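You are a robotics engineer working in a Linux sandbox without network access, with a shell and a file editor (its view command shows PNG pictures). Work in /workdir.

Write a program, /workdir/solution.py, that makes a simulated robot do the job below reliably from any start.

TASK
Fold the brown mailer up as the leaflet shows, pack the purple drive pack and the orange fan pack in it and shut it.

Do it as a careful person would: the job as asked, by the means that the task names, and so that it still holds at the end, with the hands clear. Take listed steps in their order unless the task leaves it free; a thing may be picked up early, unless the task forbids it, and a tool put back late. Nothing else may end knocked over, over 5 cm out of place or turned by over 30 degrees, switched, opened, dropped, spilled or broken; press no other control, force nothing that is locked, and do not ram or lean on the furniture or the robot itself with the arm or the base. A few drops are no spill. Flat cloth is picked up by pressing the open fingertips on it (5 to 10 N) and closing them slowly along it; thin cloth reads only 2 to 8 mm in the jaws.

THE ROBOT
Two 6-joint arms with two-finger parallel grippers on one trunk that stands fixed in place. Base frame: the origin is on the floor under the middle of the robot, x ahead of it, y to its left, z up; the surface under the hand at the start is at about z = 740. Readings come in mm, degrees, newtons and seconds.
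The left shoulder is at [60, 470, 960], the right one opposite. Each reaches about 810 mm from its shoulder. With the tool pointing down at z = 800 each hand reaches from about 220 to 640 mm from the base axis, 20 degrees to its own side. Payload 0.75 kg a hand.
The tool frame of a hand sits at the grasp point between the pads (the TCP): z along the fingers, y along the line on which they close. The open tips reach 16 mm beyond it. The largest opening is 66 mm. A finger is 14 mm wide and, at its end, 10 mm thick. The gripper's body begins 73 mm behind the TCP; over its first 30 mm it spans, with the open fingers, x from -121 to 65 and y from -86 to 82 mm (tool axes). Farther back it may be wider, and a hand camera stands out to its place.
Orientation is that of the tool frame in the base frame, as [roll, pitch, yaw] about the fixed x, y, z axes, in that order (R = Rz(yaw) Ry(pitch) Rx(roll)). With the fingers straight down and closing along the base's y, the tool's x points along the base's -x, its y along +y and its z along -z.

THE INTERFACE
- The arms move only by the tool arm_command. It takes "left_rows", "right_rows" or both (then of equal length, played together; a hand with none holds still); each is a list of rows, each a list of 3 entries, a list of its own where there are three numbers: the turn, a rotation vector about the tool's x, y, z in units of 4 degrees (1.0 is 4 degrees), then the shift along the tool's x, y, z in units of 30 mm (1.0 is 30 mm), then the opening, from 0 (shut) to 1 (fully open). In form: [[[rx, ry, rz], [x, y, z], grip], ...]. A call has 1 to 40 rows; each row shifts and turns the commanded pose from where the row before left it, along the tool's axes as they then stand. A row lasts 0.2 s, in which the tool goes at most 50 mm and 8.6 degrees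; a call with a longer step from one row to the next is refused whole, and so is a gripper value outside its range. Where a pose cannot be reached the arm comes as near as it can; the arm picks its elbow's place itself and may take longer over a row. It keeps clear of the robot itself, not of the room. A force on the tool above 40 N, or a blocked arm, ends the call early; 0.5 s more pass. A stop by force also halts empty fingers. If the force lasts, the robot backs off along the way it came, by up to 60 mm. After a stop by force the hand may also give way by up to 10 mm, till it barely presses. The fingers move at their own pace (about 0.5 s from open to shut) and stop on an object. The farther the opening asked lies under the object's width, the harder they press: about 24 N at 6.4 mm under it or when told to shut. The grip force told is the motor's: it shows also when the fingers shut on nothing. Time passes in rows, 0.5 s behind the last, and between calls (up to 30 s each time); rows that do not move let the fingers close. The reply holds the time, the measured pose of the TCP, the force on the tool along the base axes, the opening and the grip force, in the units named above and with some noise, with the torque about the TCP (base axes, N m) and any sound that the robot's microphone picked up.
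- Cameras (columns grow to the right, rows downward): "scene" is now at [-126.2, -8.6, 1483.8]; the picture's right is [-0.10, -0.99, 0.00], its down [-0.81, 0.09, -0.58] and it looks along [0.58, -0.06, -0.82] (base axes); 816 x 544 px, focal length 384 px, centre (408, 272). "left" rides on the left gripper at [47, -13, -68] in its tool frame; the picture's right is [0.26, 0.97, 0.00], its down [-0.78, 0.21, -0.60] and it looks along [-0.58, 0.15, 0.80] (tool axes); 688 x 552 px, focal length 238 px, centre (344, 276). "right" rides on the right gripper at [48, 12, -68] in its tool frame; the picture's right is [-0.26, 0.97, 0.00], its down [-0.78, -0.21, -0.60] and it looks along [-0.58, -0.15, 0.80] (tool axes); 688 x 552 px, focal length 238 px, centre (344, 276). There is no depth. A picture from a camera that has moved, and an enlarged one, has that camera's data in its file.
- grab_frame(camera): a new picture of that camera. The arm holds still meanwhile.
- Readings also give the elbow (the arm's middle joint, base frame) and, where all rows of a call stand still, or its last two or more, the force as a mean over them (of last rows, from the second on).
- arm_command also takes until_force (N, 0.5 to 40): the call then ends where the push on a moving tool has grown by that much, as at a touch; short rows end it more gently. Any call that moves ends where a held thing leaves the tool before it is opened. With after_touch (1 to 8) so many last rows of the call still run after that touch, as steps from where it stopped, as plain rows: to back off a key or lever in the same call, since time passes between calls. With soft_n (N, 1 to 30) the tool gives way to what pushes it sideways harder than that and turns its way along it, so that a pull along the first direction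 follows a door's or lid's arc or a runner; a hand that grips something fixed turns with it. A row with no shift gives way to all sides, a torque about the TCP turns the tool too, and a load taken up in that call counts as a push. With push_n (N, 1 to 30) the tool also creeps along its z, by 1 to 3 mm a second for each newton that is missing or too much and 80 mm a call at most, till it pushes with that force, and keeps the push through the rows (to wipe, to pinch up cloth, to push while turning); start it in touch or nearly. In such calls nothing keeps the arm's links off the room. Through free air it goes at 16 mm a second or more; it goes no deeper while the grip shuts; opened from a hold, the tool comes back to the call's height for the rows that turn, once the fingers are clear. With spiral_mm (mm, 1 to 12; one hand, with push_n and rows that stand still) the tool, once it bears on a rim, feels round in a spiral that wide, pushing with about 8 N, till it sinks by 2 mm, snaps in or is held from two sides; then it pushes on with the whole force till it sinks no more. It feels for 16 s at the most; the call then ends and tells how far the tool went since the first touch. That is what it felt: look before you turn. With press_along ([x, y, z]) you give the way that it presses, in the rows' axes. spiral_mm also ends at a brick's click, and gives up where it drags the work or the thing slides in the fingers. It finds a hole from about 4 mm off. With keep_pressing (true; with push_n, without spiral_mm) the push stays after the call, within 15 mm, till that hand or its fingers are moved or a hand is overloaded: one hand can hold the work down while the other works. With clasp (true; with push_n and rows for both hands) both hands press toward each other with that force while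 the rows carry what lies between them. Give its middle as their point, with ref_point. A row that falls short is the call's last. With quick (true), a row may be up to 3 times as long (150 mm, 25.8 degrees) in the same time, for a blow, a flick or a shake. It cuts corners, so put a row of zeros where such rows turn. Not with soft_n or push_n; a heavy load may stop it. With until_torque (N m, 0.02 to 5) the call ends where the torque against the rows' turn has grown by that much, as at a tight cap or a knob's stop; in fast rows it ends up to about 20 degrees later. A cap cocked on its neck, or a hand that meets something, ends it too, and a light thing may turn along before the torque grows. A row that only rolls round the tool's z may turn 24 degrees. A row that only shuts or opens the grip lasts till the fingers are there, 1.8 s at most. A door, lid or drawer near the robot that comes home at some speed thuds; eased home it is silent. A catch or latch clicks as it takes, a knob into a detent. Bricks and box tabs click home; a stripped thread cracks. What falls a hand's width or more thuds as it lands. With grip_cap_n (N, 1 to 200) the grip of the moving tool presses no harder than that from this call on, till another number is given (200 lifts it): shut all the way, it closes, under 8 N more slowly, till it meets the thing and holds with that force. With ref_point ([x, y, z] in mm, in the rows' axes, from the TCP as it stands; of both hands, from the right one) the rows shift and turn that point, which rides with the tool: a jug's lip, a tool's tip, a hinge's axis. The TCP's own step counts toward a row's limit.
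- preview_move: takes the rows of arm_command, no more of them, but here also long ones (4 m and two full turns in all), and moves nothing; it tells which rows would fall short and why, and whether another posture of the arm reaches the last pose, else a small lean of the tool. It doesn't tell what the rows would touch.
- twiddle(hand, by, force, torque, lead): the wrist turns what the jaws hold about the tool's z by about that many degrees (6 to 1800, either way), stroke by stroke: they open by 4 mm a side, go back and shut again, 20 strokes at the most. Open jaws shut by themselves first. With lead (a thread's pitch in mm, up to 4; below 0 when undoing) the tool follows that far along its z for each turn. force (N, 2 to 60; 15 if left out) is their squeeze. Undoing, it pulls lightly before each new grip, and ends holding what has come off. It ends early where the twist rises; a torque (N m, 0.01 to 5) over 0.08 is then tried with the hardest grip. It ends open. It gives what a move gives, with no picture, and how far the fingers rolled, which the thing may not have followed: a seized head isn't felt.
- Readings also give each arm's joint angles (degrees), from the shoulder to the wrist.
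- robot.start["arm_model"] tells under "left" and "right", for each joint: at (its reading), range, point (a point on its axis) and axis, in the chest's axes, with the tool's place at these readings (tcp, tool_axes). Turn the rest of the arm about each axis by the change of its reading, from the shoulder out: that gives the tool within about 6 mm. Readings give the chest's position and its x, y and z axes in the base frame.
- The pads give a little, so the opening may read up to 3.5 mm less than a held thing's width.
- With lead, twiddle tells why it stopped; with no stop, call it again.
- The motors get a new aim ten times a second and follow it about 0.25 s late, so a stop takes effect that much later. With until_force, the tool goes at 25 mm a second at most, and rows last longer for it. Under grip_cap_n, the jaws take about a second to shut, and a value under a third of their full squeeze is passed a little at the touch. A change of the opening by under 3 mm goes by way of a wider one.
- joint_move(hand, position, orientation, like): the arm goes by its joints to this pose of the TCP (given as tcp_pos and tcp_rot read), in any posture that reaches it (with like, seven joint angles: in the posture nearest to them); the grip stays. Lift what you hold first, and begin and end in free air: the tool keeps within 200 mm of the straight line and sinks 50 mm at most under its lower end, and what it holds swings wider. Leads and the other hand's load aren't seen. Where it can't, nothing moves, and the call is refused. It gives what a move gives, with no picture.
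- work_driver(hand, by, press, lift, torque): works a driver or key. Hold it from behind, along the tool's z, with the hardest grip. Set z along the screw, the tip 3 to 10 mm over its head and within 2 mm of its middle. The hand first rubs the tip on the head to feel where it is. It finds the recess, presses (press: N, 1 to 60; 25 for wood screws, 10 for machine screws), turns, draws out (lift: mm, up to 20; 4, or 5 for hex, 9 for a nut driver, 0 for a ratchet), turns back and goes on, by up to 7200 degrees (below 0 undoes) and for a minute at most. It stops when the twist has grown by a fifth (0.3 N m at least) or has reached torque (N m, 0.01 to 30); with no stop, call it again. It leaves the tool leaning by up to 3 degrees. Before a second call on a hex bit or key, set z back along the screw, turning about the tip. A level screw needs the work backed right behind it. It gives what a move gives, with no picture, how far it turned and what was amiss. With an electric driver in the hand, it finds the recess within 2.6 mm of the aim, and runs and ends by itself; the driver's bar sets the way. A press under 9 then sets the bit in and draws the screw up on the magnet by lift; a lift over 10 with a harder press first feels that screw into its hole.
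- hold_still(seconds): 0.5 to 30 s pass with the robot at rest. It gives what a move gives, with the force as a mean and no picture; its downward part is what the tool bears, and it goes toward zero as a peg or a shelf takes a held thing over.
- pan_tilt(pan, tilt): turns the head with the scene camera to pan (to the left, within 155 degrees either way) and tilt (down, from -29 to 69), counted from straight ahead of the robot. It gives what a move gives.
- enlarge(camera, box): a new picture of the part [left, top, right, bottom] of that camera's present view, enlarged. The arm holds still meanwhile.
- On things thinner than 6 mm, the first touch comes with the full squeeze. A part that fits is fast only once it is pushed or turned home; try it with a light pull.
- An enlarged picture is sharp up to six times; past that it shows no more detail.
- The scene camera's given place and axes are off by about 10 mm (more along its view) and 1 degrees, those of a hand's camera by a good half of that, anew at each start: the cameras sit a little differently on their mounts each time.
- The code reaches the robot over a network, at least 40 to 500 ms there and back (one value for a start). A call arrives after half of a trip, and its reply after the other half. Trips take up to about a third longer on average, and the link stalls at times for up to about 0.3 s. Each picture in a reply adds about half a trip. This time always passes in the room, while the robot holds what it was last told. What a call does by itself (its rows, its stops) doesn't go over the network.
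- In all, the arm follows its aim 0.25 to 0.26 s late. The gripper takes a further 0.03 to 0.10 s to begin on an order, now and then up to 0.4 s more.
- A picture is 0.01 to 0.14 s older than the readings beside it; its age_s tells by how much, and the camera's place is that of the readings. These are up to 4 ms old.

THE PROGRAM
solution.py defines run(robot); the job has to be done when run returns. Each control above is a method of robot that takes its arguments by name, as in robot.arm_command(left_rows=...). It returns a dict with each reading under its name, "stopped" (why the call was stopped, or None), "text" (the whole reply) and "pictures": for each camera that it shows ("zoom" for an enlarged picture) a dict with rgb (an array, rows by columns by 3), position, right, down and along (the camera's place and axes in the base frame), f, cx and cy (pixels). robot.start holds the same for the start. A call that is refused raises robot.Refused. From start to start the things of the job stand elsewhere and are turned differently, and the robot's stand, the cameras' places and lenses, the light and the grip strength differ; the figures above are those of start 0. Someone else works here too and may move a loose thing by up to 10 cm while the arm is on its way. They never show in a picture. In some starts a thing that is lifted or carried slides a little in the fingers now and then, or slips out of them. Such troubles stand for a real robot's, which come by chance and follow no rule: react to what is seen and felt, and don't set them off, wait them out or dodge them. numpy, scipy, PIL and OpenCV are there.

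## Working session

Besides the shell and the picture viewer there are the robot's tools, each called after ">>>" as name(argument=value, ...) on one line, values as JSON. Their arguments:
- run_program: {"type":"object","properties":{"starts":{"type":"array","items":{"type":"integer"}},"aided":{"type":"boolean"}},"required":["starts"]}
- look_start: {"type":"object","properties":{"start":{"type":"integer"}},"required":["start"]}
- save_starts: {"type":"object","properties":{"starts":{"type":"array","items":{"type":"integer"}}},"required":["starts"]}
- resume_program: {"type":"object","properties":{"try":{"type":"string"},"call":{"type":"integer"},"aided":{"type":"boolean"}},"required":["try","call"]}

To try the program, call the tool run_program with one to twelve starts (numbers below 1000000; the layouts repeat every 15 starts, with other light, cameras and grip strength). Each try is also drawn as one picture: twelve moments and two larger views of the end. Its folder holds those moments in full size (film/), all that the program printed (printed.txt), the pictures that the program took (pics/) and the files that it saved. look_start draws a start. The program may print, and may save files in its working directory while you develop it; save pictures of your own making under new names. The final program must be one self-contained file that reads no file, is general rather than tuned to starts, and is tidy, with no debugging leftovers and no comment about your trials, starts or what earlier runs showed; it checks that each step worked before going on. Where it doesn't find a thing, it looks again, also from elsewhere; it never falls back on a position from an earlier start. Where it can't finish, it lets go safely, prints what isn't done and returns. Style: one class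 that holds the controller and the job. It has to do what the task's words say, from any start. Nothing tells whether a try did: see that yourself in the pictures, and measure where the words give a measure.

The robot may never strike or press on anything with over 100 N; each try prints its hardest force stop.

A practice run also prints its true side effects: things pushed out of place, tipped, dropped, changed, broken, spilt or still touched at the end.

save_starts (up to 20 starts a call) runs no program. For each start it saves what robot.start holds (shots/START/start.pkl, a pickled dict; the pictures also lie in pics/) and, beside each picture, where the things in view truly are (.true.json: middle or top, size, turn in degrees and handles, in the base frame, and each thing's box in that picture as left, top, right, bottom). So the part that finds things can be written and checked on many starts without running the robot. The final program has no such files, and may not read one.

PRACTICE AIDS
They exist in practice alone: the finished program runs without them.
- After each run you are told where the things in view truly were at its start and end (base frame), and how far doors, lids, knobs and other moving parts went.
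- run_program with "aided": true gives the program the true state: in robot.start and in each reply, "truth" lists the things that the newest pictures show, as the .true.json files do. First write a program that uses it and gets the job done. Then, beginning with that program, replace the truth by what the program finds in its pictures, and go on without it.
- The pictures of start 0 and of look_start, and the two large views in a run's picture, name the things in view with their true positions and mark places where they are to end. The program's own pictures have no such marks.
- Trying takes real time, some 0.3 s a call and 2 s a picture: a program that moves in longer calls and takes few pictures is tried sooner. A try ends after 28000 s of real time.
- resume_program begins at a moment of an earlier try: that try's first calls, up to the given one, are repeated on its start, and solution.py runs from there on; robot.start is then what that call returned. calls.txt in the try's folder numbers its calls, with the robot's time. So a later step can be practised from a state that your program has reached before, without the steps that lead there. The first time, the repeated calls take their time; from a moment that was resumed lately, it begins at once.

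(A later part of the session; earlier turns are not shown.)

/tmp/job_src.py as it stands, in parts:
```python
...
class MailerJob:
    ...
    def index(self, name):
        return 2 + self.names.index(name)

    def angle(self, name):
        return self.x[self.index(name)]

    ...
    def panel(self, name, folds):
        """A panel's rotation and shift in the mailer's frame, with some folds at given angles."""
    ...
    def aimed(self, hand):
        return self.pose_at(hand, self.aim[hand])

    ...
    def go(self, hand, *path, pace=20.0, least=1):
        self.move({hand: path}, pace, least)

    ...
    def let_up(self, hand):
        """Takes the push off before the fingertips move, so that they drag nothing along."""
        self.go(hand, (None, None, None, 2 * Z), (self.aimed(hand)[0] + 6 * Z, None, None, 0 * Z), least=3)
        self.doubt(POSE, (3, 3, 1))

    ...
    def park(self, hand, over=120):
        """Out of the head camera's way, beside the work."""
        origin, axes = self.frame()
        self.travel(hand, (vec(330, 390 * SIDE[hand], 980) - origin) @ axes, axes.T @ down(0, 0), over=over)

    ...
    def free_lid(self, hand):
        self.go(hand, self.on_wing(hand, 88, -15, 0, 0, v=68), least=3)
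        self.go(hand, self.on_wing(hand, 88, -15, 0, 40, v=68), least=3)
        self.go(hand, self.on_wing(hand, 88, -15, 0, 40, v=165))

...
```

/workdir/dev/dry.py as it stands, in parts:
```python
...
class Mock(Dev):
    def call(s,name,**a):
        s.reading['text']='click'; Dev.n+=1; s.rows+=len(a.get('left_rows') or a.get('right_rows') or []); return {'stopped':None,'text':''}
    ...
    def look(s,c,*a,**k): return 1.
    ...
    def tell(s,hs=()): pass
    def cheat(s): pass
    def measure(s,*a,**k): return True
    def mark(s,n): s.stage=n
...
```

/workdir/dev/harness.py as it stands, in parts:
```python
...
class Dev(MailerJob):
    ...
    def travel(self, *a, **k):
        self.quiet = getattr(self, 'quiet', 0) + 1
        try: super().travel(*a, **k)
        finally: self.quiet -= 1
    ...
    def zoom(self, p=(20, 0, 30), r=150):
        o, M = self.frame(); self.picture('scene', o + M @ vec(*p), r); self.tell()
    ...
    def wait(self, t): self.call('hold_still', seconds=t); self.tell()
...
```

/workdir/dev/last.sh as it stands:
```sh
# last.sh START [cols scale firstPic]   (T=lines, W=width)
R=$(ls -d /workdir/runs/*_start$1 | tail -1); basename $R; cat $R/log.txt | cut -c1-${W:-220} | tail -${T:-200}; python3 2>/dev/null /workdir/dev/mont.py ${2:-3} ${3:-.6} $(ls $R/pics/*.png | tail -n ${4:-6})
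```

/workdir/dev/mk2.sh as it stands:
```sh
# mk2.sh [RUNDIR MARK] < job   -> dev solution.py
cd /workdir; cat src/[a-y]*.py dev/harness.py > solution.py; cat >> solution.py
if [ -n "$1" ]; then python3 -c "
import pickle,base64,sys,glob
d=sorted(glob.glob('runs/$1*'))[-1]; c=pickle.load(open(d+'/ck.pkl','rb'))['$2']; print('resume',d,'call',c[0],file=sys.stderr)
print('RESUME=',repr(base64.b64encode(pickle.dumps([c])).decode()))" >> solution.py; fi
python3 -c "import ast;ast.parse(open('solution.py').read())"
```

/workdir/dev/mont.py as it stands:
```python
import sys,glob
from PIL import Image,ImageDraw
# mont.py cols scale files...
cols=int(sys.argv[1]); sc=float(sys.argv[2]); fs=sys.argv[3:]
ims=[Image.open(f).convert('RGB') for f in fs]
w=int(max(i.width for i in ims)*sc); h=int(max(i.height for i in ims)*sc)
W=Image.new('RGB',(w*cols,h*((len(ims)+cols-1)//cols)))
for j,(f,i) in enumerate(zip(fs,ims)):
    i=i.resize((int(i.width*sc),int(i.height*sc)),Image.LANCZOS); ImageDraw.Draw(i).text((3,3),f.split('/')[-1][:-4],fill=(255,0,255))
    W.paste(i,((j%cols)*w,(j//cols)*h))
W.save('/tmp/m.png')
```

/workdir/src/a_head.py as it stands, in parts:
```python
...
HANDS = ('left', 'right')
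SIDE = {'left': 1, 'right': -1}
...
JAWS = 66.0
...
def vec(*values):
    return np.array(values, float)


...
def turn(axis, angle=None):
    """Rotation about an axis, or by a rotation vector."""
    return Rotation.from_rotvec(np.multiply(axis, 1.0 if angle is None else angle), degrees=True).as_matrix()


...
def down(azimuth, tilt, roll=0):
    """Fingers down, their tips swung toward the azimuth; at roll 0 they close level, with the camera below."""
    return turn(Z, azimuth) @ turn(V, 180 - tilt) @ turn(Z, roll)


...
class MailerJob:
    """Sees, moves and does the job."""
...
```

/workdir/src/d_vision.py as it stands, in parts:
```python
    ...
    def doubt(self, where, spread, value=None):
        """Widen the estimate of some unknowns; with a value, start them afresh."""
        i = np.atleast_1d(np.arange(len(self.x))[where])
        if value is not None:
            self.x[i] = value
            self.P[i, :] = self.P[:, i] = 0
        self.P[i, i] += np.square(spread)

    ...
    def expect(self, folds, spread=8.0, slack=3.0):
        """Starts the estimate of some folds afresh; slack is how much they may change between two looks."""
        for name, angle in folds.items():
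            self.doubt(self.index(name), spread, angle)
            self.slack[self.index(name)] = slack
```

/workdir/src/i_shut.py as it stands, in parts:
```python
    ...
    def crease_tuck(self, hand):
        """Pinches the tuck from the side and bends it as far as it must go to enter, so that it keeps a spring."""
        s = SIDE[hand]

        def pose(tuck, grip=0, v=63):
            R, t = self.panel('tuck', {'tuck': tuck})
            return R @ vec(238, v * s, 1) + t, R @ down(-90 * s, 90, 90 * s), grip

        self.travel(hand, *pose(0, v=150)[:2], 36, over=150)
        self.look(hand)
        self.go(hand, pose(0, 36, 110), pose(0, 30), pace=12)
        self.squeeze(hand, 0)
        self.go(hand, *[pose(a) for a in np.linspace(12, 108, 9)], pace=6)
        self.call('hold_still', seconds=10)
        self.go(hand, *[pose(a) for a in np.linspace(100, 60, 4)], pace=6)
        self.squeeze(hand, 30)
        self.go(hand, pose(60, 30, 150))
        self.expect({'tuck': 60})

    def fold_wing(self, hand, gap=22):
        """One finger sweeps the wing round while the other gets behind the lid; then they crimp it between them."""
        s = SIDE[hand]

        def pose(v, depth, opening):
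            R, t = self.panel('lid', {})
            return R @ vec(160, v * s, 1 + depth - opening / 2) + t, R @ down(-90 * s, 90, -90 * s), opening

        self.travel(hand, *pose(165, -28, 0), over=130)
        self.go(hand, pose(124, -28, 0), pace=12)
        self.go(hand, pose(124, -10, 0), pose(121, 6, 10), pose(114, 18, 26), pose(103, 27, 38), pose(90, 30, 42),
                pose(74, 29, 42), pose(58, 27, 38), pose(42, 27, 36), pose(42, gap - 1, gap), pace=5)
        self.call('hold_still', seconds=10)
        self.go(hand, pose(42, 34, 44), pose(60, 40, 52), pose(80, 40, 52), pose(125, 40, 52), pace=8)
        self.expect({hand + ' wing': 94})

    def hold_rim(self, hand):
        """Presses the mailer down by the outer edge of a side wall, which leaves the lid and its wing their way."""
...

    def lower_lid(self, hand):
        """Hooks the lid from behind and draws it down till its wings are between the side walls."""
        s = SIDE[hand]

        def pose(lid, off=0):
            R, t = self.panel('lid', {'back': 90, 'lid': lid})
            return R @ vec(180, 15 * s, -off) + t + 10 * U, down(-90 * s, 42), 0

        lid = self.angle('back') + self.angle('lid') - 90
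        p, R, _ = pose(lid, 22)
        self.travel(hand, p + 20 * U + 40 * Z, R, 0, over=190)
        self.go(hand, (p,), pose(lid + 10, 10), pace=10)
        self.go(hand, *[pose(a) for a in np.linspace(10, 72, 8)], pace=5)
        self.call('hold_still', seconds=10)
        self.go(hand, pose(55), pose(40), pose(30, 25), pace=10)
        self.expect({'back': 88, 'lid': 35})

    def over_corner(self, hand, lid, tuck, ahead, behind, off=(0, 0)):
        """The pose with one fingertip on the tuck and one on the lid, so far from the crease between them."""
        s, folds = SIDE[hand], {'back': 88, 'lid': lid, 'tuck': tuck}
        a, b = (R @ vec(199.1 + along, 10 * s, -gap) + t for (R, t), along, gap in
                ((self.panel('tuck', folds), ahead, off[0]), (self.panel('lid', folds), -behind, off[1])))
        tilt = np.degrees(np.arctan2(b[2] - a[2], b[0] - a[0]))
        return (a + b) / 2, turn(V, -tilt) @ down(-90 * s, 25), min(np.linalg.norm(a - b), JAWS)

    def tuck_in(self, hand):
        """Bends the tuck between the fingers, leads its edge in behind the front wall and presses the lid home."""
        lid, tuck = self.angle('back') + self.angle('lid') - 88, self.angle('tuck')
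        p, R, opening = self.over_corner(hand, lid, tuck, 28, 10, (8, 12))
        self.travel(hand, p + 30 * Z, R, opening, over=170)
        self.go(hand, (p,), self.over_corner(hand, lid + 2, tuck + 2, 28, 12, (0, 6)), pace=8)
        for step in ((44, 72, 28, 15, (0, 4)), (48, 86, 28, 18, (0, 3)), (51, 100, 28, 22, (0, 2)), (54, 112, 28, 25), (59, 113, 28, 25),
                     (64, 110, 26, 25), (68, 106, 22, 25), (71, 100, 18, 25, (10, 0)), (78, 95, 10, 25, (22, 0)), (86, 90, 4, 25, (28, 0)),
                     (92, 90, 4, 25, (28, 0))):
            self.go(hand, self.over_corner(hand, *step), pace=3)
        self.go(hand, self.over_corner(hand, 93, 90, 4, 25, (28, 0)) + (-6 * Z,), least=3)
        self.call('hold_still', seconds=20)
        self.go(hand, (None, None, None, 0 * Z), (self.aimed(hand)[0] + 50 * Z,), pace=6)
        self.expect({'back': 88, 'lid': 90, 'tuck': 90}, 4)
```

View /tmp/m.png

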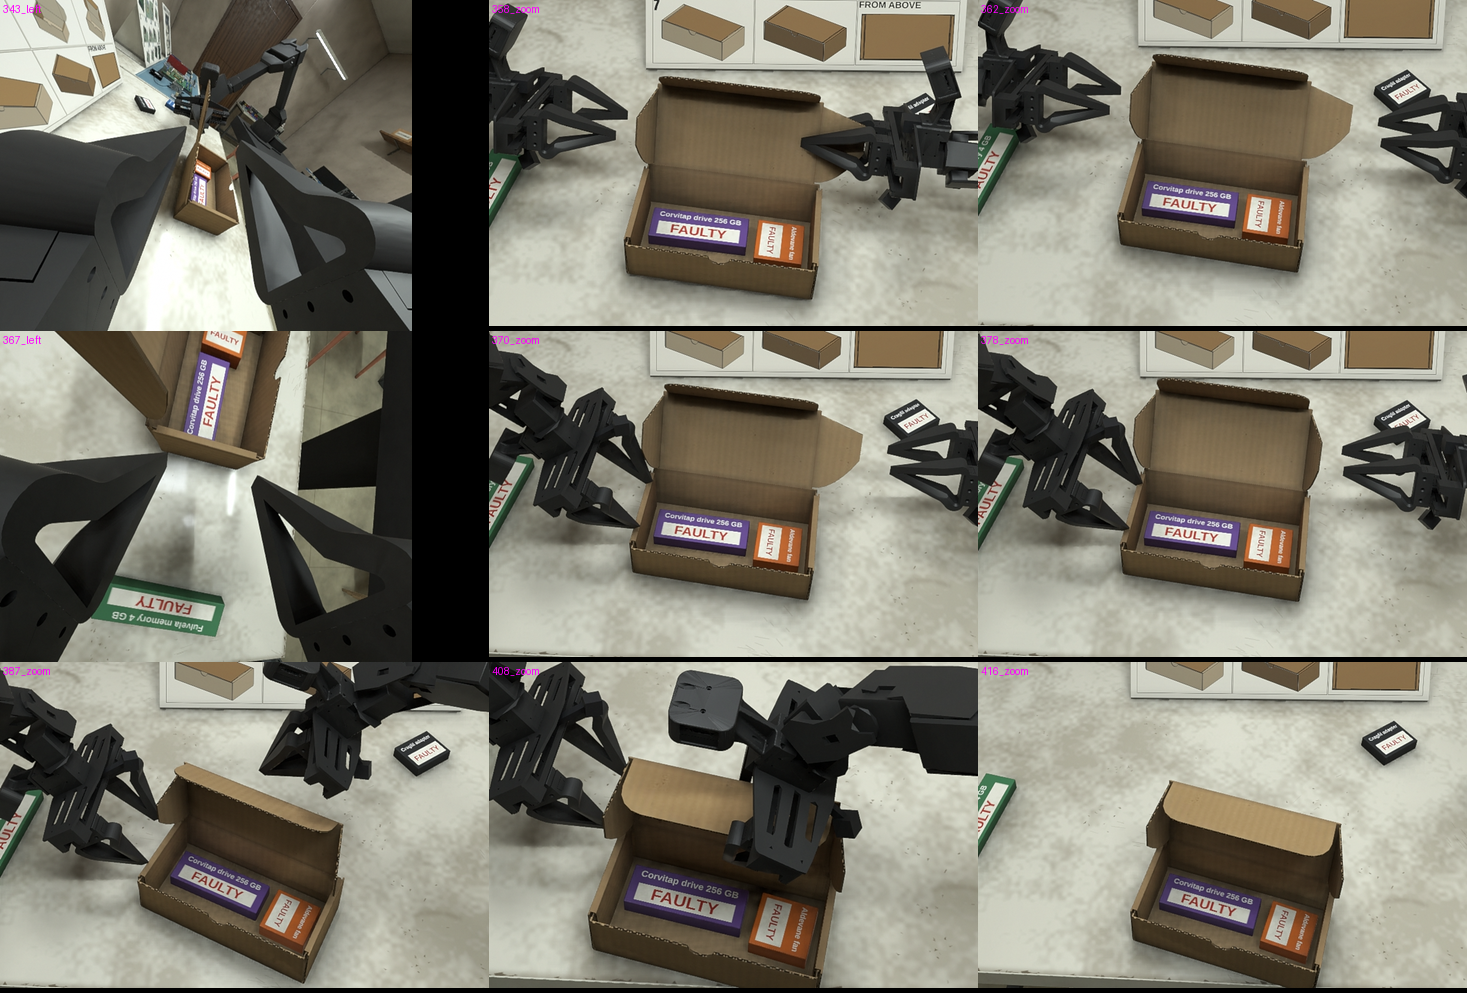

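```bash
cd /workdir && python3 - <<'E'
p='src/i_shut.py'; s=open(p).read()
s=s.replace("""        self.go(hand, pose(42, 34, 44), pose(60, 40, 52), pose(80, 40, 52), pose(125, 40, 52), pace=8)
        self.expect({hand + ' wing': 94})""","""        self.go(hand, pose(42, 58, JAWS), pace=4)
        self.go(hand, pose(125, 58, JAWS), pace=12)
        self.expect({hand + ' wing': 92}, 14)""")
open(p,'w').write(s)
E
cat > /tmp/job.py <<'E'
def job(j):
    j.slack=np.zeros(61)
    j.expect({f'{h} {n}':90 for h in HANDS for n in ('front ear','back ear','outer','top','inner')},.5,0); j.expect({'front':83},2,2); j.expect({'back':87,'lid':-18},3)
    j.verbose=False; j.crease_tuck('left'); j.verbose=True; j.fold_wing('left')
    j.free_lid('right'); j.look('scene'); j.mark('wing1')
    j.hold_rim('left'); j.look('scene'); j.fold_wing('right'); j.look('scene'); j.mark('wing2')
    j.lower_lid('right'); j.look('scene'); j.mark('lowered')
    if j.A['lid']<25: return
    j.tuck_in('right'); j.zoom(); j.park('right'); j.let_up('left'); j.park('left'); j.wait(20); j.look('scene')
E
sed -i 's/^    def cheat(s): pass/    def cheat(s): pass\n    def truth(s): s.A={"lid":99}; return ""\n    def zoom(s,*a): pass/' dev/dry.py
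bash dev/mk2.sh 044 held < /tmp/job.py; python3 dev/dry.py
```

```text
[409.   4.  -5.] 88s  l cube/Lw -5 [994, 1137]; r rail/Rw -7 [997, 1139]; r rail/tuck -7 [1022, 1140]; r rail/Rw -6 [1022, 1140]resume runs/044_start10 call 283
```

>>> resume_program(try="044_start10", call=283, aided=true)

```text
start 10: the program ran to its end; ended at 1080 s after 70 calls; force stops 0; side effects: none; picture: runs/046_start10/film.png
truly, at the start (base frame, mm): brown mailer middle [392.0, 6.0, 741.0], turned -96.0 degrees; purple drive pack middle [620.0, 278.0, 748.0], turned 66.0 degrees; brown mailer inside top [396.0, 6.0, 742.0], turned -96.0 degrees; orange fan pack middle [399.0, -386.0, 748.0], turned 79.0 degrees; brown mailer right front ear middle [306.0, -100.0, 741.0], turned to -0.0 degrees (shut 90.0, open 0.0); brown mailer right wall top middle [376.0, -147.0, 741.0], turned to -0.0 degrees (shut 90.0, open 0.0); brown mailer right inner wall middle [373.0, -177.0, 741.0], turned to -0.0 degrees (shut 90.0, open 0.0); brown mailer right outer wall middle [379.0, -117.0, 741.0], turned to -0.0 degrees (shut 90.0, open 0.0); brown mailer right back ear middle [455.0, -115.0, 741.0], turned to 0.0 degrees (shut 90.0, open 0.0); brown mailer front wall middle [316.0, 14.0, 741.0], turned to 0.0 degrees (shut 90.0, open 0.0); brown mailer back wall middle [468.0, -2.0, 741.0], turned to -0.0 degrees (shut 90.0, open 0.0); brown mailer right lid wing middle [533.0, -117.0, 741.0], turned to 0.0 degrees (shut 90.0, open 0.0); brown mailer lid middle [543.0, -10.0, 741.0], turned to -0.0 degrees (shut 90.0, open 0.0); brown mailer left front ear middle [330.0, 128.0, 741.0], turned to -0.0 degrees (shut 90.0, open 0.0); brown mailer left outer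 wall middle [405.0, 130.0, 741.0], turned to -0.0 degrees (shut 90.0, open 0.0); black adapter pack middle [603.0, -237.0, 748.0], turned -55.0 degrees
truly, at the end (base frame, mm): brown mailer middle [412.0, -7.0, 741.0], turned -92.0 degrees; purple drive pack middle [422.0, 22.0, 750.0], turned -91.0 degrees; brown mailer inside top [416.0, -7.0, 742.0], turned -92.0 degrees; orange fan pack middle [414.0, -65.0, 750.0], turned 178.0 degrees; thumb nut middle [436.0, -477.0, 766.0], turned -90.0 degrees; thumb nut middle [436.0, -513.0, 766.0], turned -90.0 degrees; thumb nut middle [436.0, -549.0, 766.0], turned -90.0 degrees; green memory pack middle [445.0, 276.0, 748.0], turned -12.0 degrees; thumb nut middle [436.0, -585.0, 766.0], turned -90.0 degrees; blue processor pack middle [524.0, -362.0, 748.0], turned -96.0 degrees; white fan plug middle [528.0, -490.0, 758.0], turned -90.0 degrees; brown mailer right lid wing middle [405.0, -93.0, 807.0], turned to 92.8 degrees (shut 90.0, open 0.0); new processor middle [436.0, -642.0, 758.0], turned -87.0 degrees; brown mailer right wall top middle [409.0, -101.0, 797.0], turned to 88.5 degrees (shut 90.0, open 0.0); brown mailer left lid wing middle [410.0, 79.0, 807.0], turned to 93.7 degrees (shut 90.0, open 0.0); brown mailer left wall top middle [414.0, 87.0, 797.0], turned to 87.9 degrees (shut 90.0, open 0.0)
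truly, parts that move: brown mailer right front ear turns from 90 (shut) to 0 (open) degrees: -0 at the start, -0 to 89.4 on the way, 89.4 at the end; brown mailer right wall top turns from 90 (shut) to 0 (open) degrees: -0 at the start, -0 to 88.5 on the way, 88.5 at the end; brown mailer right inner wall turns from 90 (shut) to 0 (open) degrees: -0 at the start, -0 to 90.8 on the way, 90.8 at the end; brown mailer right outer wall turns from 90 (shut) to 0 (open) degrees: -0 at the start, -0 to 89.4 on the way, 89.4 at the end; brown mailer right back ear turns from 90 (shut) to 0 (open) degrees: 0 at the start, 0 to 89.3 on the way, 89.3 at the end; brown mailer front wall turns from 90 (shut) to 0 (open) degrees: 0 at the start, 0 to 83.2 on the way, 83.2 at the end; brown mailer back wall turns from 90 (shut) to 0 (open) degrees: -0 at the start, -0 to 91.4 on the way, 91.4 at the end; brown mailer right lid wing turns from 90 (shut) to 0 (open) degrees: 0 at the start, -0.6 to 156 on the way, 92.8 at the end
```

```bash
cd /workdir && W=150 T=80 bash dev/last.sh 10 2 .6 4
```

```text
046_start10
#285 v0 left 0.82 pose[406.9   1.2  -6.4] d[-1.9 -2.9 -1.1] | base[-1  0  1] 0 F=83 B=83 lid=-16 Lt=88 Rfe=89 Rbe=89 Ro=89 Rt=88 Ri=91 
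#295 l[102 124  97] e[ 0.6 -0.4 -0.6] F[1 0 0] w0.1 | base[-3  1  1] 0 tuck=59 Lbe=89
#296 l[ 67  42 112] e[ 0.4 -0.6 -1.7] F[ 2 -1  0] w21.9 | base[-4  0  1] 0 Li=91 Lw=159
#298 l[ 53  42 117] e[-2.2 -0.1 -2.6] F[0 1 0] w66.2 | base[-4  0  1] 0 tilt1 Lw=94
#299 l[ 53 125 117] e[-1.1  0.2 -2.2] F[ 1  0 -2] w66.2 | base[-4  0  1] 0 tilt1 Lo=89
#300 r[ 66 -68 108] e[ 0.3  0.1 -1.9] F[-1 -1  0] w1.6 | base[-3  0  2] -1 lid=-11
#301 r[ 66 -68 108] e[ 1.1 -0.4 -1.5] F[ 0 -1  0] w40.1 | base[-3  0  1] -1 lid=-17
#302 r[  66 -165  108] e[-0.6 -0.7 -2.9] F[-1  0 -1] w40.1 | base[-3  0  1] -1
#303 v1 scene 0.90 pose[405.    2.5  -7.3] d[-1.9  1.3 -0.9] | base[-1 -2  1] 0 Lfe=89 
== wing1 call 303 t=900
#307 v2 left 0.87 pose[404.3   2.4  -7.4] d[-0.7 -0.1 -0.1] | base[ 0 -1  1] 0 
#308 l[ 0 97 58] e[ 0.6 -0.3  0.5] F[-1  0 -1] w60.0 | 
#309 l[ 0 97 56] e[-0.2  0.6  0.5] F[ 2  1 17] w59.9 | 
#310 v3 scene 0.90 pose[404.7   2.6  -7.3] d[0.4 0.2 0.1] | base[-1 -2  1] 0 
#314 r[ 103 -124   96] e[ 0.6 -0.5 -1.1] F[ 2  1 -1] w0.1 | base[-2 -2  1] 0
#315 r[ 68 -42 111] e[ 1.7 -0.7 -1.7] F[1 1 0] w21.9 | base[-2 -2  1] 0 lid=-21 Rw=156
#317 r[ 54 -42 118] e[-0.5 -0.3 -3.8] F[-1 -1  0] w65.8 | base[-2 -2  1] 0 Rw=93
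#318 r[  54 -125  118] e[-0.9 -0.6 -2.9] F[-1  0 -1] w65.8 | base[-2 -2  1] 0
#319 v4 scene 0.90 pose[404.4   2.3  -7.2] d[-0.4 -0.3  0.1] | base[-1 -2  1] 0 
== wing2 call 319 t=948
#323 r[ 90 -15 126] e[ 3.  -1.1  3.2] F[ 1 -1  0] w0.0 | base[-1 -2  1] 0 B=88 lid=-11 tuck=47
#324 r[-13 -15  81] e[ 2.1 -1.2 -0.5] F[-1  0  0] w0.0 | base[-2 -2  1] -1 B=91 lid=71 tuck=45
#326 r[ 43 -15 135] e[-0.1 -0.7 -1.5] F[0 0 0] w0.0 | base[-2 -2  1] -1 lid=42
#327 v5 scene 0.88 pose[403.5   2.1  -7.6] d[-0.9 -0.3 -0.3] | base[-1 -1  1] -0 | EST lid=36 tuck=59
== lowered call 327 t=984
#331 r[-19 -10 124] e[-1.1 -0.3 -1.3] F[-2 -2  0] w40.7 | base[-1 -1  1] -0 lid=45 tuck=53
#332 r[-19 -10 118] e[-1.8  0.8  0.2] F[0 2 2] w39.2 | base[-1 -1  1] -0 lid=48 tuck=58
#333 r[-21 -10 109] e[-2.9  1.2 -0.1] F[-1  2  1] w38.4 | base[ 0 -2  1] 1 B=90 lid=57 tuck=73
#334 r[-19 -10 101] e[-3.   0.1 -0.6] F[-2 -1  0] w36.3 | base[ 5 -4  1] 4 lid=64
#335 r[-18 -10  95] e[-3.9  0.2 -0.9] F[-2 -2  1] w31.4 | base[ 8 -5  1] 6 lid=70
#336 r[-21 -10  88] e[-3.  -0.  -0.4] F[-1  0  1] w31.0 | base[ 9 -6  1] 6 lid=75
#337 r[-24 -10  83] e[-2.3 -0.5 -0.5] F[ 0 -1  1] w31.1 | base[ 9 -6  1] 7 lid=78 tuck=66
#338 r[-26 -10  80] e[-1.3  0.1  0.4] F[0 1 1] w30.3 | base[ 9 -6  1] 7 tuck=69
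#339 r[-33 -10  79] e[0.8 0.7 1.1] F[1 2 1] w38.4 | base[ 9 -6  1] 7 lid=75 tuck=57
#340 r[-41 -10  74] e[0.5 0.5 1.2] F[ 0  0 -1] w49.4 | base[ 9 -6  1] 7 lid=78
#341 r[-46 -10  65] e[0.6 0.9 2.4] F[2 2 2] w54.3 | base[ 9 -6  1] 7 lid=83 tuck=50
#342 r[-46 -10  55] e[0.8 0.6 5.8] F[0 0 3] w54.3 | base[ 9 -6  1] 7 lid=85 tuck=32
#343 r[-46 -10  54] e[0.4 0.4 4.5] F[ 0 -1 10] w54.6 | base[ 9 -6  1] 7 tuck=13
#345 r[-46 -10 104] e[-0.9 -0.7 -1.5] F[ 0 -1 -1] w54.3 | base[ 9 -6  1] 7 lid=60 tuck=35
#346 | base[ 9 -6  1] 7
#349 l[ 1 98 62] e[-0.2 -0.4 -0.5] F[ 2 -1  0] w59.8 | base[10 -8  1] 6 B=91 lid=54
#352 | base[10 -8  1] 6
#353 v6 scene 0.87 pose[413.   -5.1  -1.7] d[ 9.5 -7.2  5.8] | base[-1 -2  1] -0 | EST lid=85 tuck=86
```

```bash
cd /workdir
cat > /tmp/job.py <<'E'
def job(j):
    j.look('scene')
    hand='right'; s=-1
    def pose(lid, off=0):
        R, t = j.panel('lid', {'back': 90, 'lid': lid})
        return R @ vec(180, 15 * s, -off) + t + 10 * U, down(-90 * s, 42), 0
    lid = j.angle('back') + j.angle('lid') - 90
    p, R, _ = pose(lid, 22)
    MailerJob.travel(j,hand, p + 20 * U + 40 * Z, R, 0, over=190); j.zoom((60,-20,150),120)
    for k in (.5,0): j.go(hand,(p+k*(20*U+40*Z),),pace=10)
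    j.zoom((60,-20,150),120)
    for k in (.33,.66,1): j.go(hand,pose(lid+10*k,22-12*k),pace=10)
    j.zoom((60,-20,150),120)
E
bash dev/mk2.sh 046 wing2 < /tmp/job.py; python3 dev/dry.py
```

```text
[404.   2.  -7.] 13s  r rail/tuck -5 [1145]resume runs/046_start10 call 319
```

>>> resume_program(try="046_start10", call=319, aided=true)

```text
start 10: the program ran to its end; ended at 969 s after 12 calls; force stops 0; side effects: return box lid is still touched; return box flap is still touched; return box left side is still touched; return box left roll is still touched; picture: runs/047_start10/film.png
truly, at the start (base frame, mm): brown mailer middle [392.0, 6.0, 741.0], turned -96.0 degrees; purple drive pack middle [620.0, 278.0, 748.0], turned 66.0 degrees; brown mailer inside top [396.0, 6.0, 742.0], turned -96.0 degrees; orange fan pack middle [399.0, -386.0, 748.0], turned 79.0 degrees; brown mailer right front ear middle [306.0, -100.0, 741.0], turned to -0.0 degrees (shut 90.0, open 0.0); brown mailer right wall top middle [376.0, -147.0, 741.0], turned to -0.0 degrees (shut 90.0, open 0.0); brown mailer right inner wall middle [373.0, -177.0, 741.0], turned to -0.0 degrees (shut 90.0, open 0.0); brown mailer right outer wall middle [379.0, -117.0, 741.0], turned to -0.0 degrees (shut 90.0, open 0.0); brown mailer right back ear middle [455.0, -115.0, 741.0], turned to 0.0 degrees (shut 90.0, open 0.0); brown mailer front wall middle [316.0, 14.0, 741.0], turned to 0.0 degrees (shut 90.0, open 0.0); brown mailer back wall middle [468.0, -2.0, 741.0], turned to -0.0 degrees (shut 90.0, open 0.0); brown mailer right lid wing middle [533.0, -117.0, 741.0], turned to 0.0 degrees (shut 90.0, open 0.0); brown mailer lid middle [543.0, -10.0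, 741.0], turned to -0.0 degrees (shut 90.0, open 0.0); brown mailer left front ear middle [330.0, 128.0, 741.0], turned to -0.0 degrees (shut 90.0, open 0.0); brown mailer left outer wall middle [405.0, 130.0, 741.0], turned to -0.0 degrees (shut 90.0, open 0.0); black adapter pack middle [603.0, -237.0, 748.0], turned -55.0 degrees
truly, at the end (base frame, mm): brown mailer middle [401.0, 0.0, 741.0], turned -97.0 degrees; purple drive pack middle [414.0, 28.0, 750.0], turned -96.0 degrees; brown mailer inside top [405.0, 0.0, 742.0], turned -97.0 degrees; orange fan pack middle [398.0, -58.0, 750.0], turned 173.0 degrees; brown mailer left wall top middle [413.0, 93.0, 797.0], turned to 88.0 degrees (shut 90.0, open 0.0); brown mailer left outer wall middle [413.0, 95.0, 769.0], turned to 89.8 degrees (shut 90.0, open 0.0); brown mailer left inner wall middle [412.0, 90.0, 770.0], turned to 91.2 degrees (shut 90.0, open 0.0); brown mailer left back ear middle [441.0, 90.0, 768.0], turned to 89.4 degrees (shut 90.0, open 0.0); brown mailer left front ear middle [382.0, 97.0, 770.0], turned to 89.7 degrees (shut 90.0, open 0.0); brown mailer tuck flap middle [462.0, -7.0, 910.0], turned to 46.3 degrees (shut 90.0, open 0.0); brown mailer lid middle [464.0, -7.0, 843.0], turned to -11.0 degrees (shut 90.0, open 0.0); brown mailer left lid wing middle [455.0, 81.0, 849.0], turned to 93.6 degrees (shut 90.0, open 0.0); brown mailer right lid wing middle [434.0, -91.0, 849.0], turned to 92.6 degrees (shut 90.0, open 0.0); brown mailer back wall middle [451.0, -6.0, 769.0], turned to 87.0 degrees (shut 90.0, open 0.0); brown mailer front wall middle [350.0, 6.0, 768.0], turned to 83.0 degrees (shut 90.0, open 0.0); brown mailer right wall top middle [390.0, -93.0, 797.0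], turned to 88.5 degrees (shut 90.0, open 0.0)
truly, parts that move: brown mailer right front ear turns from 90 (shut) to 0 (open) degrees: -0 at the start, -0 to -0 on the way, -0 at the end; brown mailer right wall top turns from 90 (shut) to 0 (open) degrees: -0 at the start, -0 to 88.5 on the way, 88.5 at the end; brown mailer right inner wall turns from 90 (shut) to 0 (open) degrees: -0 at the start, -0 to 90.8 on the way, 90.8 at the end; brown mailer right outer wall turns from 90 (shut) to 0 (open) degrees: -0 at the start, -0 to 89.4 on the way, 89.4 at the end; brown mailer right back ear turns from 90 (shut) to 0 (open) degrees: 0 at the start, 0 to 89.4 on the way, 89.4 at the end; brown mailer front wall turns from 90 (shut) to 0 (open) degrees: 0 at the start, 0 to 83 on the way, 83 at the end; brown mailer back wall turns from 90 (shut) to 0 (open) degrees: -0 at the start, -0 to 87 on the way, 87 at the end; brown mailer right lid wing turns from 90 (shut) to 0 (open) degrees: 0 at the start, -0.6 to 156.5 on the way, 92.6 at the end
```

```bash
cd /workdir && W=150 T=80 bash dev/last.sh 10 3 .6 3
```

```text
047_start10
#320 v0 scene 0.90 pose[403.2   1.8  -6.7] d[-1.2 -0.5  0.5] | base[-1 -2  1] -0 B=83 Lfe=89 Lbe=89 Lo=90 Lt=88 Li=91 Lw=94 Rbe=89 Ro=89 Rt=88 Ri=91 R
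#321 r[  54 -125  190] e[-0.3 -0.6 -2.7] F[ 0 -2 -2] w65.5 | base[-1 -2  1] -0 F=83 lid=-21 tuck=59
#322 r[133 -15 190] e[-0.4 -2.1 -2.7] F[-3 -2 -2] w0.0 | base[-1 -2  1] -0
#323 r[133 -15 154] e[-1.7  0.6 -2.1] F[-4 -3 -1] w0.0 | 
#325 r[123 -15 134] e[-0.4 -1.2 -3.1] F[-3 -1 -1] w0.0 | 
#326 r[113 -15 114] e[ 5.6 -1.9  7.1] F[ 1 -1  2] w0.0 | 
#328 r[106 -15 119] e[ 5.4 -2.3  5.2] F[ 1 -1  1] w0.0 | base[-1 -2  1] -0 lid=-17 tuck=55
#329 r[ 98 -15 123] e[ 5.5 -2.5  3.3] F[3 0 3] w0.0 | base[-2 -2  1] -0 B=85 lid=-14 tuck=52
#330 r[ 90 -15 126] e[ 3.8 -2.7  2. ] F[2 0 1] w0.0 | base[-2 -2  1] -0 B=87 lid=-11 tuck=46
#331 | base[-2 -2  1] -0
```

View /tmp/m.png

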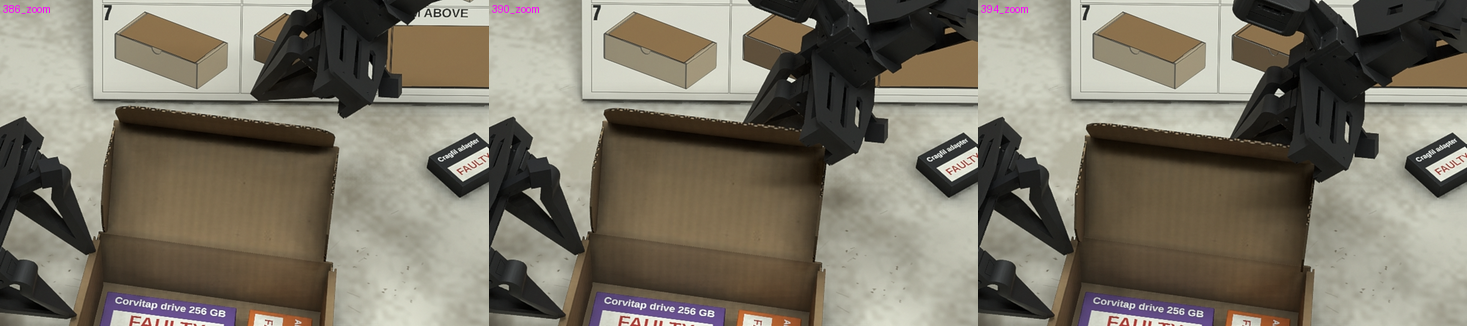

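```bash
cd /workdir && python3 - <<'E'
p='src/i_shut.py'; s=open(p).read()
s=s.replace("np.linspace(12, 108, 9)","np.linspace(12, 120, 10)").replace("np.linspace(100, 60, 4)","np.linspace(110, 68, 4)").replace("pose(60, 30, 150)","pose(68, 30, 150)").replace("{'tuck': 60}","{'tuck': 68}")
s=s[:s.index("    def lower_lid")]
s+='''    def lower_lid(self, hand):
        """Hooks the lid from behind and draws it down till its wings are between the side walls."""
        s = SIDE[hand]

        def pose(lid, off=0):
            R, t = self.panel('lid', {'back': 90, 'lid': lid})
            return R @ vec(186, 10 * s, 0) + t + (10 + off) * U, down(-90 * s, 36), 0

        lid = self.angle('back') + self.angle('lid') - 90
        p, R, _ = pose(lid, 28)
        self.travel(hand, p + 30 * Z, R, 0, over=190)
        self.go(hand, (p,), pose(lid + 10, 10), pace=10)
        self.go(hand, *[pose(a) for a in np.linspace(10, 64, 7)], pace=5)
        self.call('hold_still', seconds=10)
        self.go(hand, pose(50), pose(36), pose(20, 20), pace=10)
        self.expect({'back': 90, 'lid': 36, 'tuck': self.angle('tuck')}, (3, 8, 5))

    def over_corner(self, hand, lid, tuck, ahead, behind, off=(0, 0)):
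        """The pose with one fingertip on the tuck and one on the lid, so far from the crease between them."""
        s, folds = SIDE[hand], {'back': 91, 'lid': lid, 'tuck': tuck}
        a, b = (R @ vec(199.1 + along, -15 * s, -gap) + t for (R, t), along, gap in
                ((self.panel('tuck', folds), ahead, off[0]), (self.panel('lid', folds), -behind, off[1])))
        tilt = np.degrees(np.arctan2(b[2] - a[2], b[0] - a[0]))
        return (a + b) / 2 + 3 * Z, turn(V, -tilt) @ down(-90 * s, 25), min(np.linalg.norm(a - b), JAWS)

    def tuck_in(self, hand):
        """Bends the tuck between the fingers, leads its edge in behind the front wall and presses the lid home."""
        lid, tuck = self.angle('back') + self.angle('lid') - 91, self.angle('tuck')
        p, R, opening = self.over_corner(hand, lid, tuck, 36, 10, (8, 12))
        self.travel(hand, p + 20 * Z, R, opening, over=160)
        self.go(hand, (p,), self.over_corner(hand, lid + 2, tuck + 4, 36, 12, (0, 8)), pace=8)
        for step in ((42, 86, 36, 16, (0, 8)), (44, 101, 36, 20, (0, 8)), (47, 115, 36, 24, (0, 4)), (53, 115, 35, 25), (59, 113, 31, 25),
                     (64, 109, 26, 25), (68, 104, 21, 25), (71, 100, 18, 25, (10, 0)), (78, 95, 10, 25, (22, 0)), (86, 90, 4, 25, (28, 0)),
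                     (92, 90, 4, 25, (28, 0))):
            self.go(hand, self.over_corner(hand, *step), pace=3)
        self.go(hand, self.over_corner(hand, 92, 90, 4, 25, (28, 0)) + (-5 * Z,), least=3)
        self.call('hold_still', seconds=20)
        self.go(hand, (None, None, None, 0 * Z), (self.aimed(hand)[0] + 50 * Z,), pace=6)
        self.expect({'back': 88, 'lid': 90, 'tuck': 90}, 4)
'''
open(p,'w').write(s)
p='src/d_vision.py'; s=open(p).read()
s=s.replace('''        for name, angle in folds.items():
            self.doubt(self.index(name), spread, angle)
            self.slack[self.index(name)] = slack''','''        where = [self.index(name) for name in folds]
        self.doubt(where, spread, list(folds.values()))
        self.slack[where] = slack''')
open(p,'w').write(s)
E
cat > /tmp/job.py <<'E'
def job(j):
    j.slack=np.zeros(61)
    j.expect({f'{h} {n}':90 for h in HANDS for n in ('front ear','back ear','outer','top','inner')},.5,0); j.expect({'front':83},2,2); j.expect({'back':87,'lid':-18},3)
    j.verbose=False; j.crease_tuck('left'); j.fold_wing('left')
    j.free_lid('right'); j.look('scene'); j.mark('wing1')
    j.hold_rim('left'); j.fold_wing('right'); j.look('scene'); j.mark('wing2'); j.verbose=True
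    j.lower_lid('right'); j.look('scene'); j.mark('lowered')
    j.tuck_in('right'); j.zoom(); j.park('right'); j.let_up('left'); j.park('left'); j.wait(20); j.look('scene'); j.mark('shut')
E
bash dev/mk2.sh 044 held < /tmp/job.py; python3 dev/dry.py
```

```text
[409.   4.  -5.] 126s  l cube/Lw -5 [994, 1137]; r rail/Rw -7 [997, 1139]; r rail/tuck -7 [1022, 1140]; r cube/tuck -0 [1024, 1140]; r rail/lid -6 [1044, 1141]; r cube/tuck -7 [1044, 1141]; r rail/tuck -7 [1044, 1141]resume runs/044_start10 call 283
```

>>> resume_program(try="044_start10", call=283, aided=true)

```text
start 10: the program ran to its end; ended at 1078 s after 69 calls; force stops 0; side effects: none; picture: runs/048_start10/film.png
truly, at the start (base frame, mm): brown mailer middle [392.0, 6.0, 741.0], turned -96.0 degrees; purple drive pack middle [620.0, 278.0, 748.0], turned 66.0 degrees; brown mailer inside top [396.0, 6.0, 742.0], turned -96.0 degrees; orange fan pack middle [399.0, -386.0, 748.0], turned 79.0 degrees; brown mailer right front ear middle [306.0, -100.0, 741.0], turned to -0.0 degrees (shut 90.0, open 0.0); brown mailer right wall top middle [376.0, -147.0, 741.0], turned to -0.0 degrees (shut 90.0, open 0.0); brown mailer right inner wall middle [373.0, -177.0, 741.0], turned to -0.0 degrees (shut 90.0, open 0.0); brown mailer right outer wall middle [379.0, -117.0, 741.0], turned to -0.0 degrees (shut 90.0, open 0.0); brown mailer right back ear middle [455.0, -115.0, 741.0], turned to 0.0 degrees (shut 90.0, open 0.0); brown mailer front wall middle [316.0, 14.0, 741.0], turned to 0.0 degrees (shut 90.0, open 0.0); brown mailer back wall middle [468.0, -2.0, 741.0], turned to -0.0 degrees (shut 90.0, open 0.0); brown mailer right lid wing middle [533.0,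 -117.0, 741.0], turned to 0.0 degrees (shut 90.0, open 0.0); brown mailer lid middle [543.0, -10.0, 741.0], turned to -0.0 degrees (shut 90.0, open 0.0); brown mailer left front ear middle [330.0, 128.0, 741.0], turned to -0.0 degrees (shut 90.0, open 0.0); brown mailer left outer wall middle [405.0, 130.0, 741.0], turned to -0.0 degrees (shut 90.0, open 0.0); black adapter pack middle [603.0, -237.0, 748.0], turned -55.0 degrees
truly, at the end (base frame, mm): brown mailer middle [402.0, -6.0, 741.0], turned -97.0 degrees; purple drive pack middle [416.0, 23.0, 750.0], turned -96.0 degrees; brown mailer inside top [406.0, -6.0, 742.0], turned -97.0 degrees; orange fan pack middle [399.0, -64.0, 750.0], turned 173.0 degrees; thumb nut middle [436.0, -477.0, 766.0], turned -90.0 degrees; thumb nut middle [436.0, -513.0, 766.0], turned -90.0 degrees; thumb nut middle [436.0, -549.0, 766.0], turned -90.0 degrees; green memory pack middle [445.0, 276.0, 748.0], turned -12.0 degrees; thumb nut middle [436.0, -585.0, 766.0], turned -90.0 degrees; blue processor pack middle [524.0, -362.0, 748.0], turned -96.0 degrees; white fan plug middle [528.0, -490.0, 758.0], turned -90.0 degrees; brown mailer right wall top middle [391.0, -99.0, 797.0], turned to 88.5 degrees (shut 90.0, open 0.0); new processor middle [436.0, -642.0, 758.0], turned -87.0 degrees; brown mailer left wall top middle [414.0, 88.0, 797.0], turned to 87.9 degrees (shut 90.0, open 0.0); brown mailer right outer wall middle [391.0, -101.0, 769.0], turned to 89.5 degrees (shut 90.0, open 0.0); brown mailer right front ear middle [360.0, -95.0, 770.0], turned to 89.4 degrees (shut 90.0, open 0.0)
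truly, parts that move: brown mailer right front ear turns from 90 (shut) to 0 (open) degrees: -0 at the start, -0 to 89.4 on the way, 89.4 at the end; brown mailer right wall top turns from 90 (shut) to 0 (open) degrees: -0 at the start, -0 to 88.5 on the way, 88.5 at the end; brown mailer right inner wall turns from 90 (shut) to 0 (open) degrees: -0 at the start, -0 to 90.8 on the way, 90.8 at the end; brown mailer right outer wall turns from 90 (shut) to 0 (open) degrees: -0 at the start, -0 to 89.5 on the way, 89.5 at the end; brown mailer right back ear turns from 90 (shut) to 0 (open) degrees: 0 at the start, 0 to 89.3 on the way, 89.3 at the end; brown mailer front wall turns from 90 (shut) to 0 (open) degrees: 0 at the start, 0 to 83.1 on the way, 83.1 at the end; brown mailer back wall turns from 90 (shut) to 0 (open) degrees: -0 at the start, -0 to 91.4 on the way, 91.4 at the end; brown mailer right lid wing turns from 90 (shut) to 0 (open) degrees: 0 at the start, -0.4 to 156.5 on the way, 93.3 at the end
```

```bash
cd /workdir && W=150 T=80 bash dev/last.sh 10 3 .6 3
```

```text
048_start10
#285 v0 left 0.82 pose[406.7   1.6  -6.3] d[-2.1 -2.5 -1. ] | base[-1 -1  1] 0 F=83 B=83 lid=-16 Lt=88 Rfe=89 Rbe=89 Ro=89 Rt=88 Ri=91 
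#303 v1 scene 0.90 pose[404.1   2.6  -6.9] d[-2.7  0.9 -0.6] | base[-1 -2  1] -0 Lfe=89 Lbe=89 Lo=89 Li=91 Lw=93 | EST tuck=69
== wing1 call 303 t=899
#307 v2 left 0.87 pose[403.3   2.4  -7. ] d[-0.7 -0.2 -0.1] | base[ 0 -1  1] 0 | EST tuck=68
#318 v3 scene 0.89 pose[403.2   0.9  -6.6] d[-0.2 -1.5  0.4] | base[-1 -2  1] -0 Rw=94 | EST tuck=71
== wing2 call 318 t=946
#322 r[ 94 -10 134] e[ 1.2 -0.4 -1.7] F[4 5 0] w0.0 | base[-1 -2  1] -0 lid=-11 tuck=67
#323 r[-14 -10  94] e[1.4 0.5 0.3] F[-1  0  0] w0.0 | base[-2 -2  1] -0 B=91 lid=62 tuck=71
#325 r[ 52 -10 134] e[ 0.9 -1.2 -1.4] F[-1 -2 -1] w0.0 | base[-2 -2  1] -0 lid=35
#326 v4 scene 0.91 pose[402.4   0.5  -6.9] d[-0.8 -0.4 -0.3] | base[-1 -2  1] -0 
== lowered call 326 t=981
#330 r[-22  15 125] e[-0.5  0.3 -1.7] F[1 1 1] w48.8 | base[-1 -2  1] -0 lid=38 tuck=76
#331 r[-23  15 115] e[-2.5 -0.1 -2.1] F[-2 -3  0] w48.5 | base[-1 -2  1] -0 lid=43 tuck=87
#332 r[-20  15 108] e[-2.7  0.5 -1.2] F[-1  0  0] w46.8 | base[-1 -2  1] -0 tuck=102
#333 r[-18  15 100] e[-3.8  1.5 -0.7] F[-1 -1  0] w39.9 | base[-1 -2  1] -0 lid=46 tuck=115
#334 r[-23  15  92] e[-3.9  0.7 -1.2] F[-2  0  1] w38.6 | base[-1 -2  1] -0 lid=51
#335 r[-26  15  86] e[-3.1  0.3 -0.9] F[0 2 0] w33.5 | base[-1 -2  1] -0 lid=57
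#336 r[-29  15  82] e[-3.4  0.4 -0.2] F[0 1 0] w31.2 | base[-1 -2  1] -0 lid=62 tuck=111
#337 r[-31  15  79] e[-2.9  1.2  0.3] F[-1  1  2] w26.9 | base[ 0 -3  1] -0 lid=66
#338 r[-37  15  78] e[2.4 0.6 2.5] F[1 0 0] w38.5 | base[ 0 -3  1] -0 tuck=100
#339 r[-45  15  72] e[1.8 0.3 3. ] F[-1 -1  1] w48.7 | base[-1 -3  1] -0 lid=73
#340 r[-49  15  63] e[1.2 0.1 0.9] F[-1 -1  0] w54.1 | base[-1 -3  1] -0 lid=84 tuck=94
#341 r[-49  15  53] e[ 0.6 -0.4  0.9] F[ 0 -1  1] w54.1 | base[-1 -3  1] -0 lid=90 tuck=89
#342 r[-49  15  53] e[ 0.2 -0.8 -0.8] F[ 0 -1  6] w54.4 | base[-1 -3  1] -0
#344 r[-49  15 103] e[-0.8  0.5 -2.4] F[ 0  2 -1] w53.8 | base[-1 -2  1] -0
#348 l[ 1 99 62] e[ 2.9 -0.2  1.1] F[ 2 -2  0] w59.9 | base[ 0 -6  1] -0
#352 v5 scene 0.92 pose[403.5  -3.9  -6.9] d[ 1.2 -4.4 -0. ] | base[-1 -2  1] -0 | EST Rw=90
== shut call 352 t=1077
```

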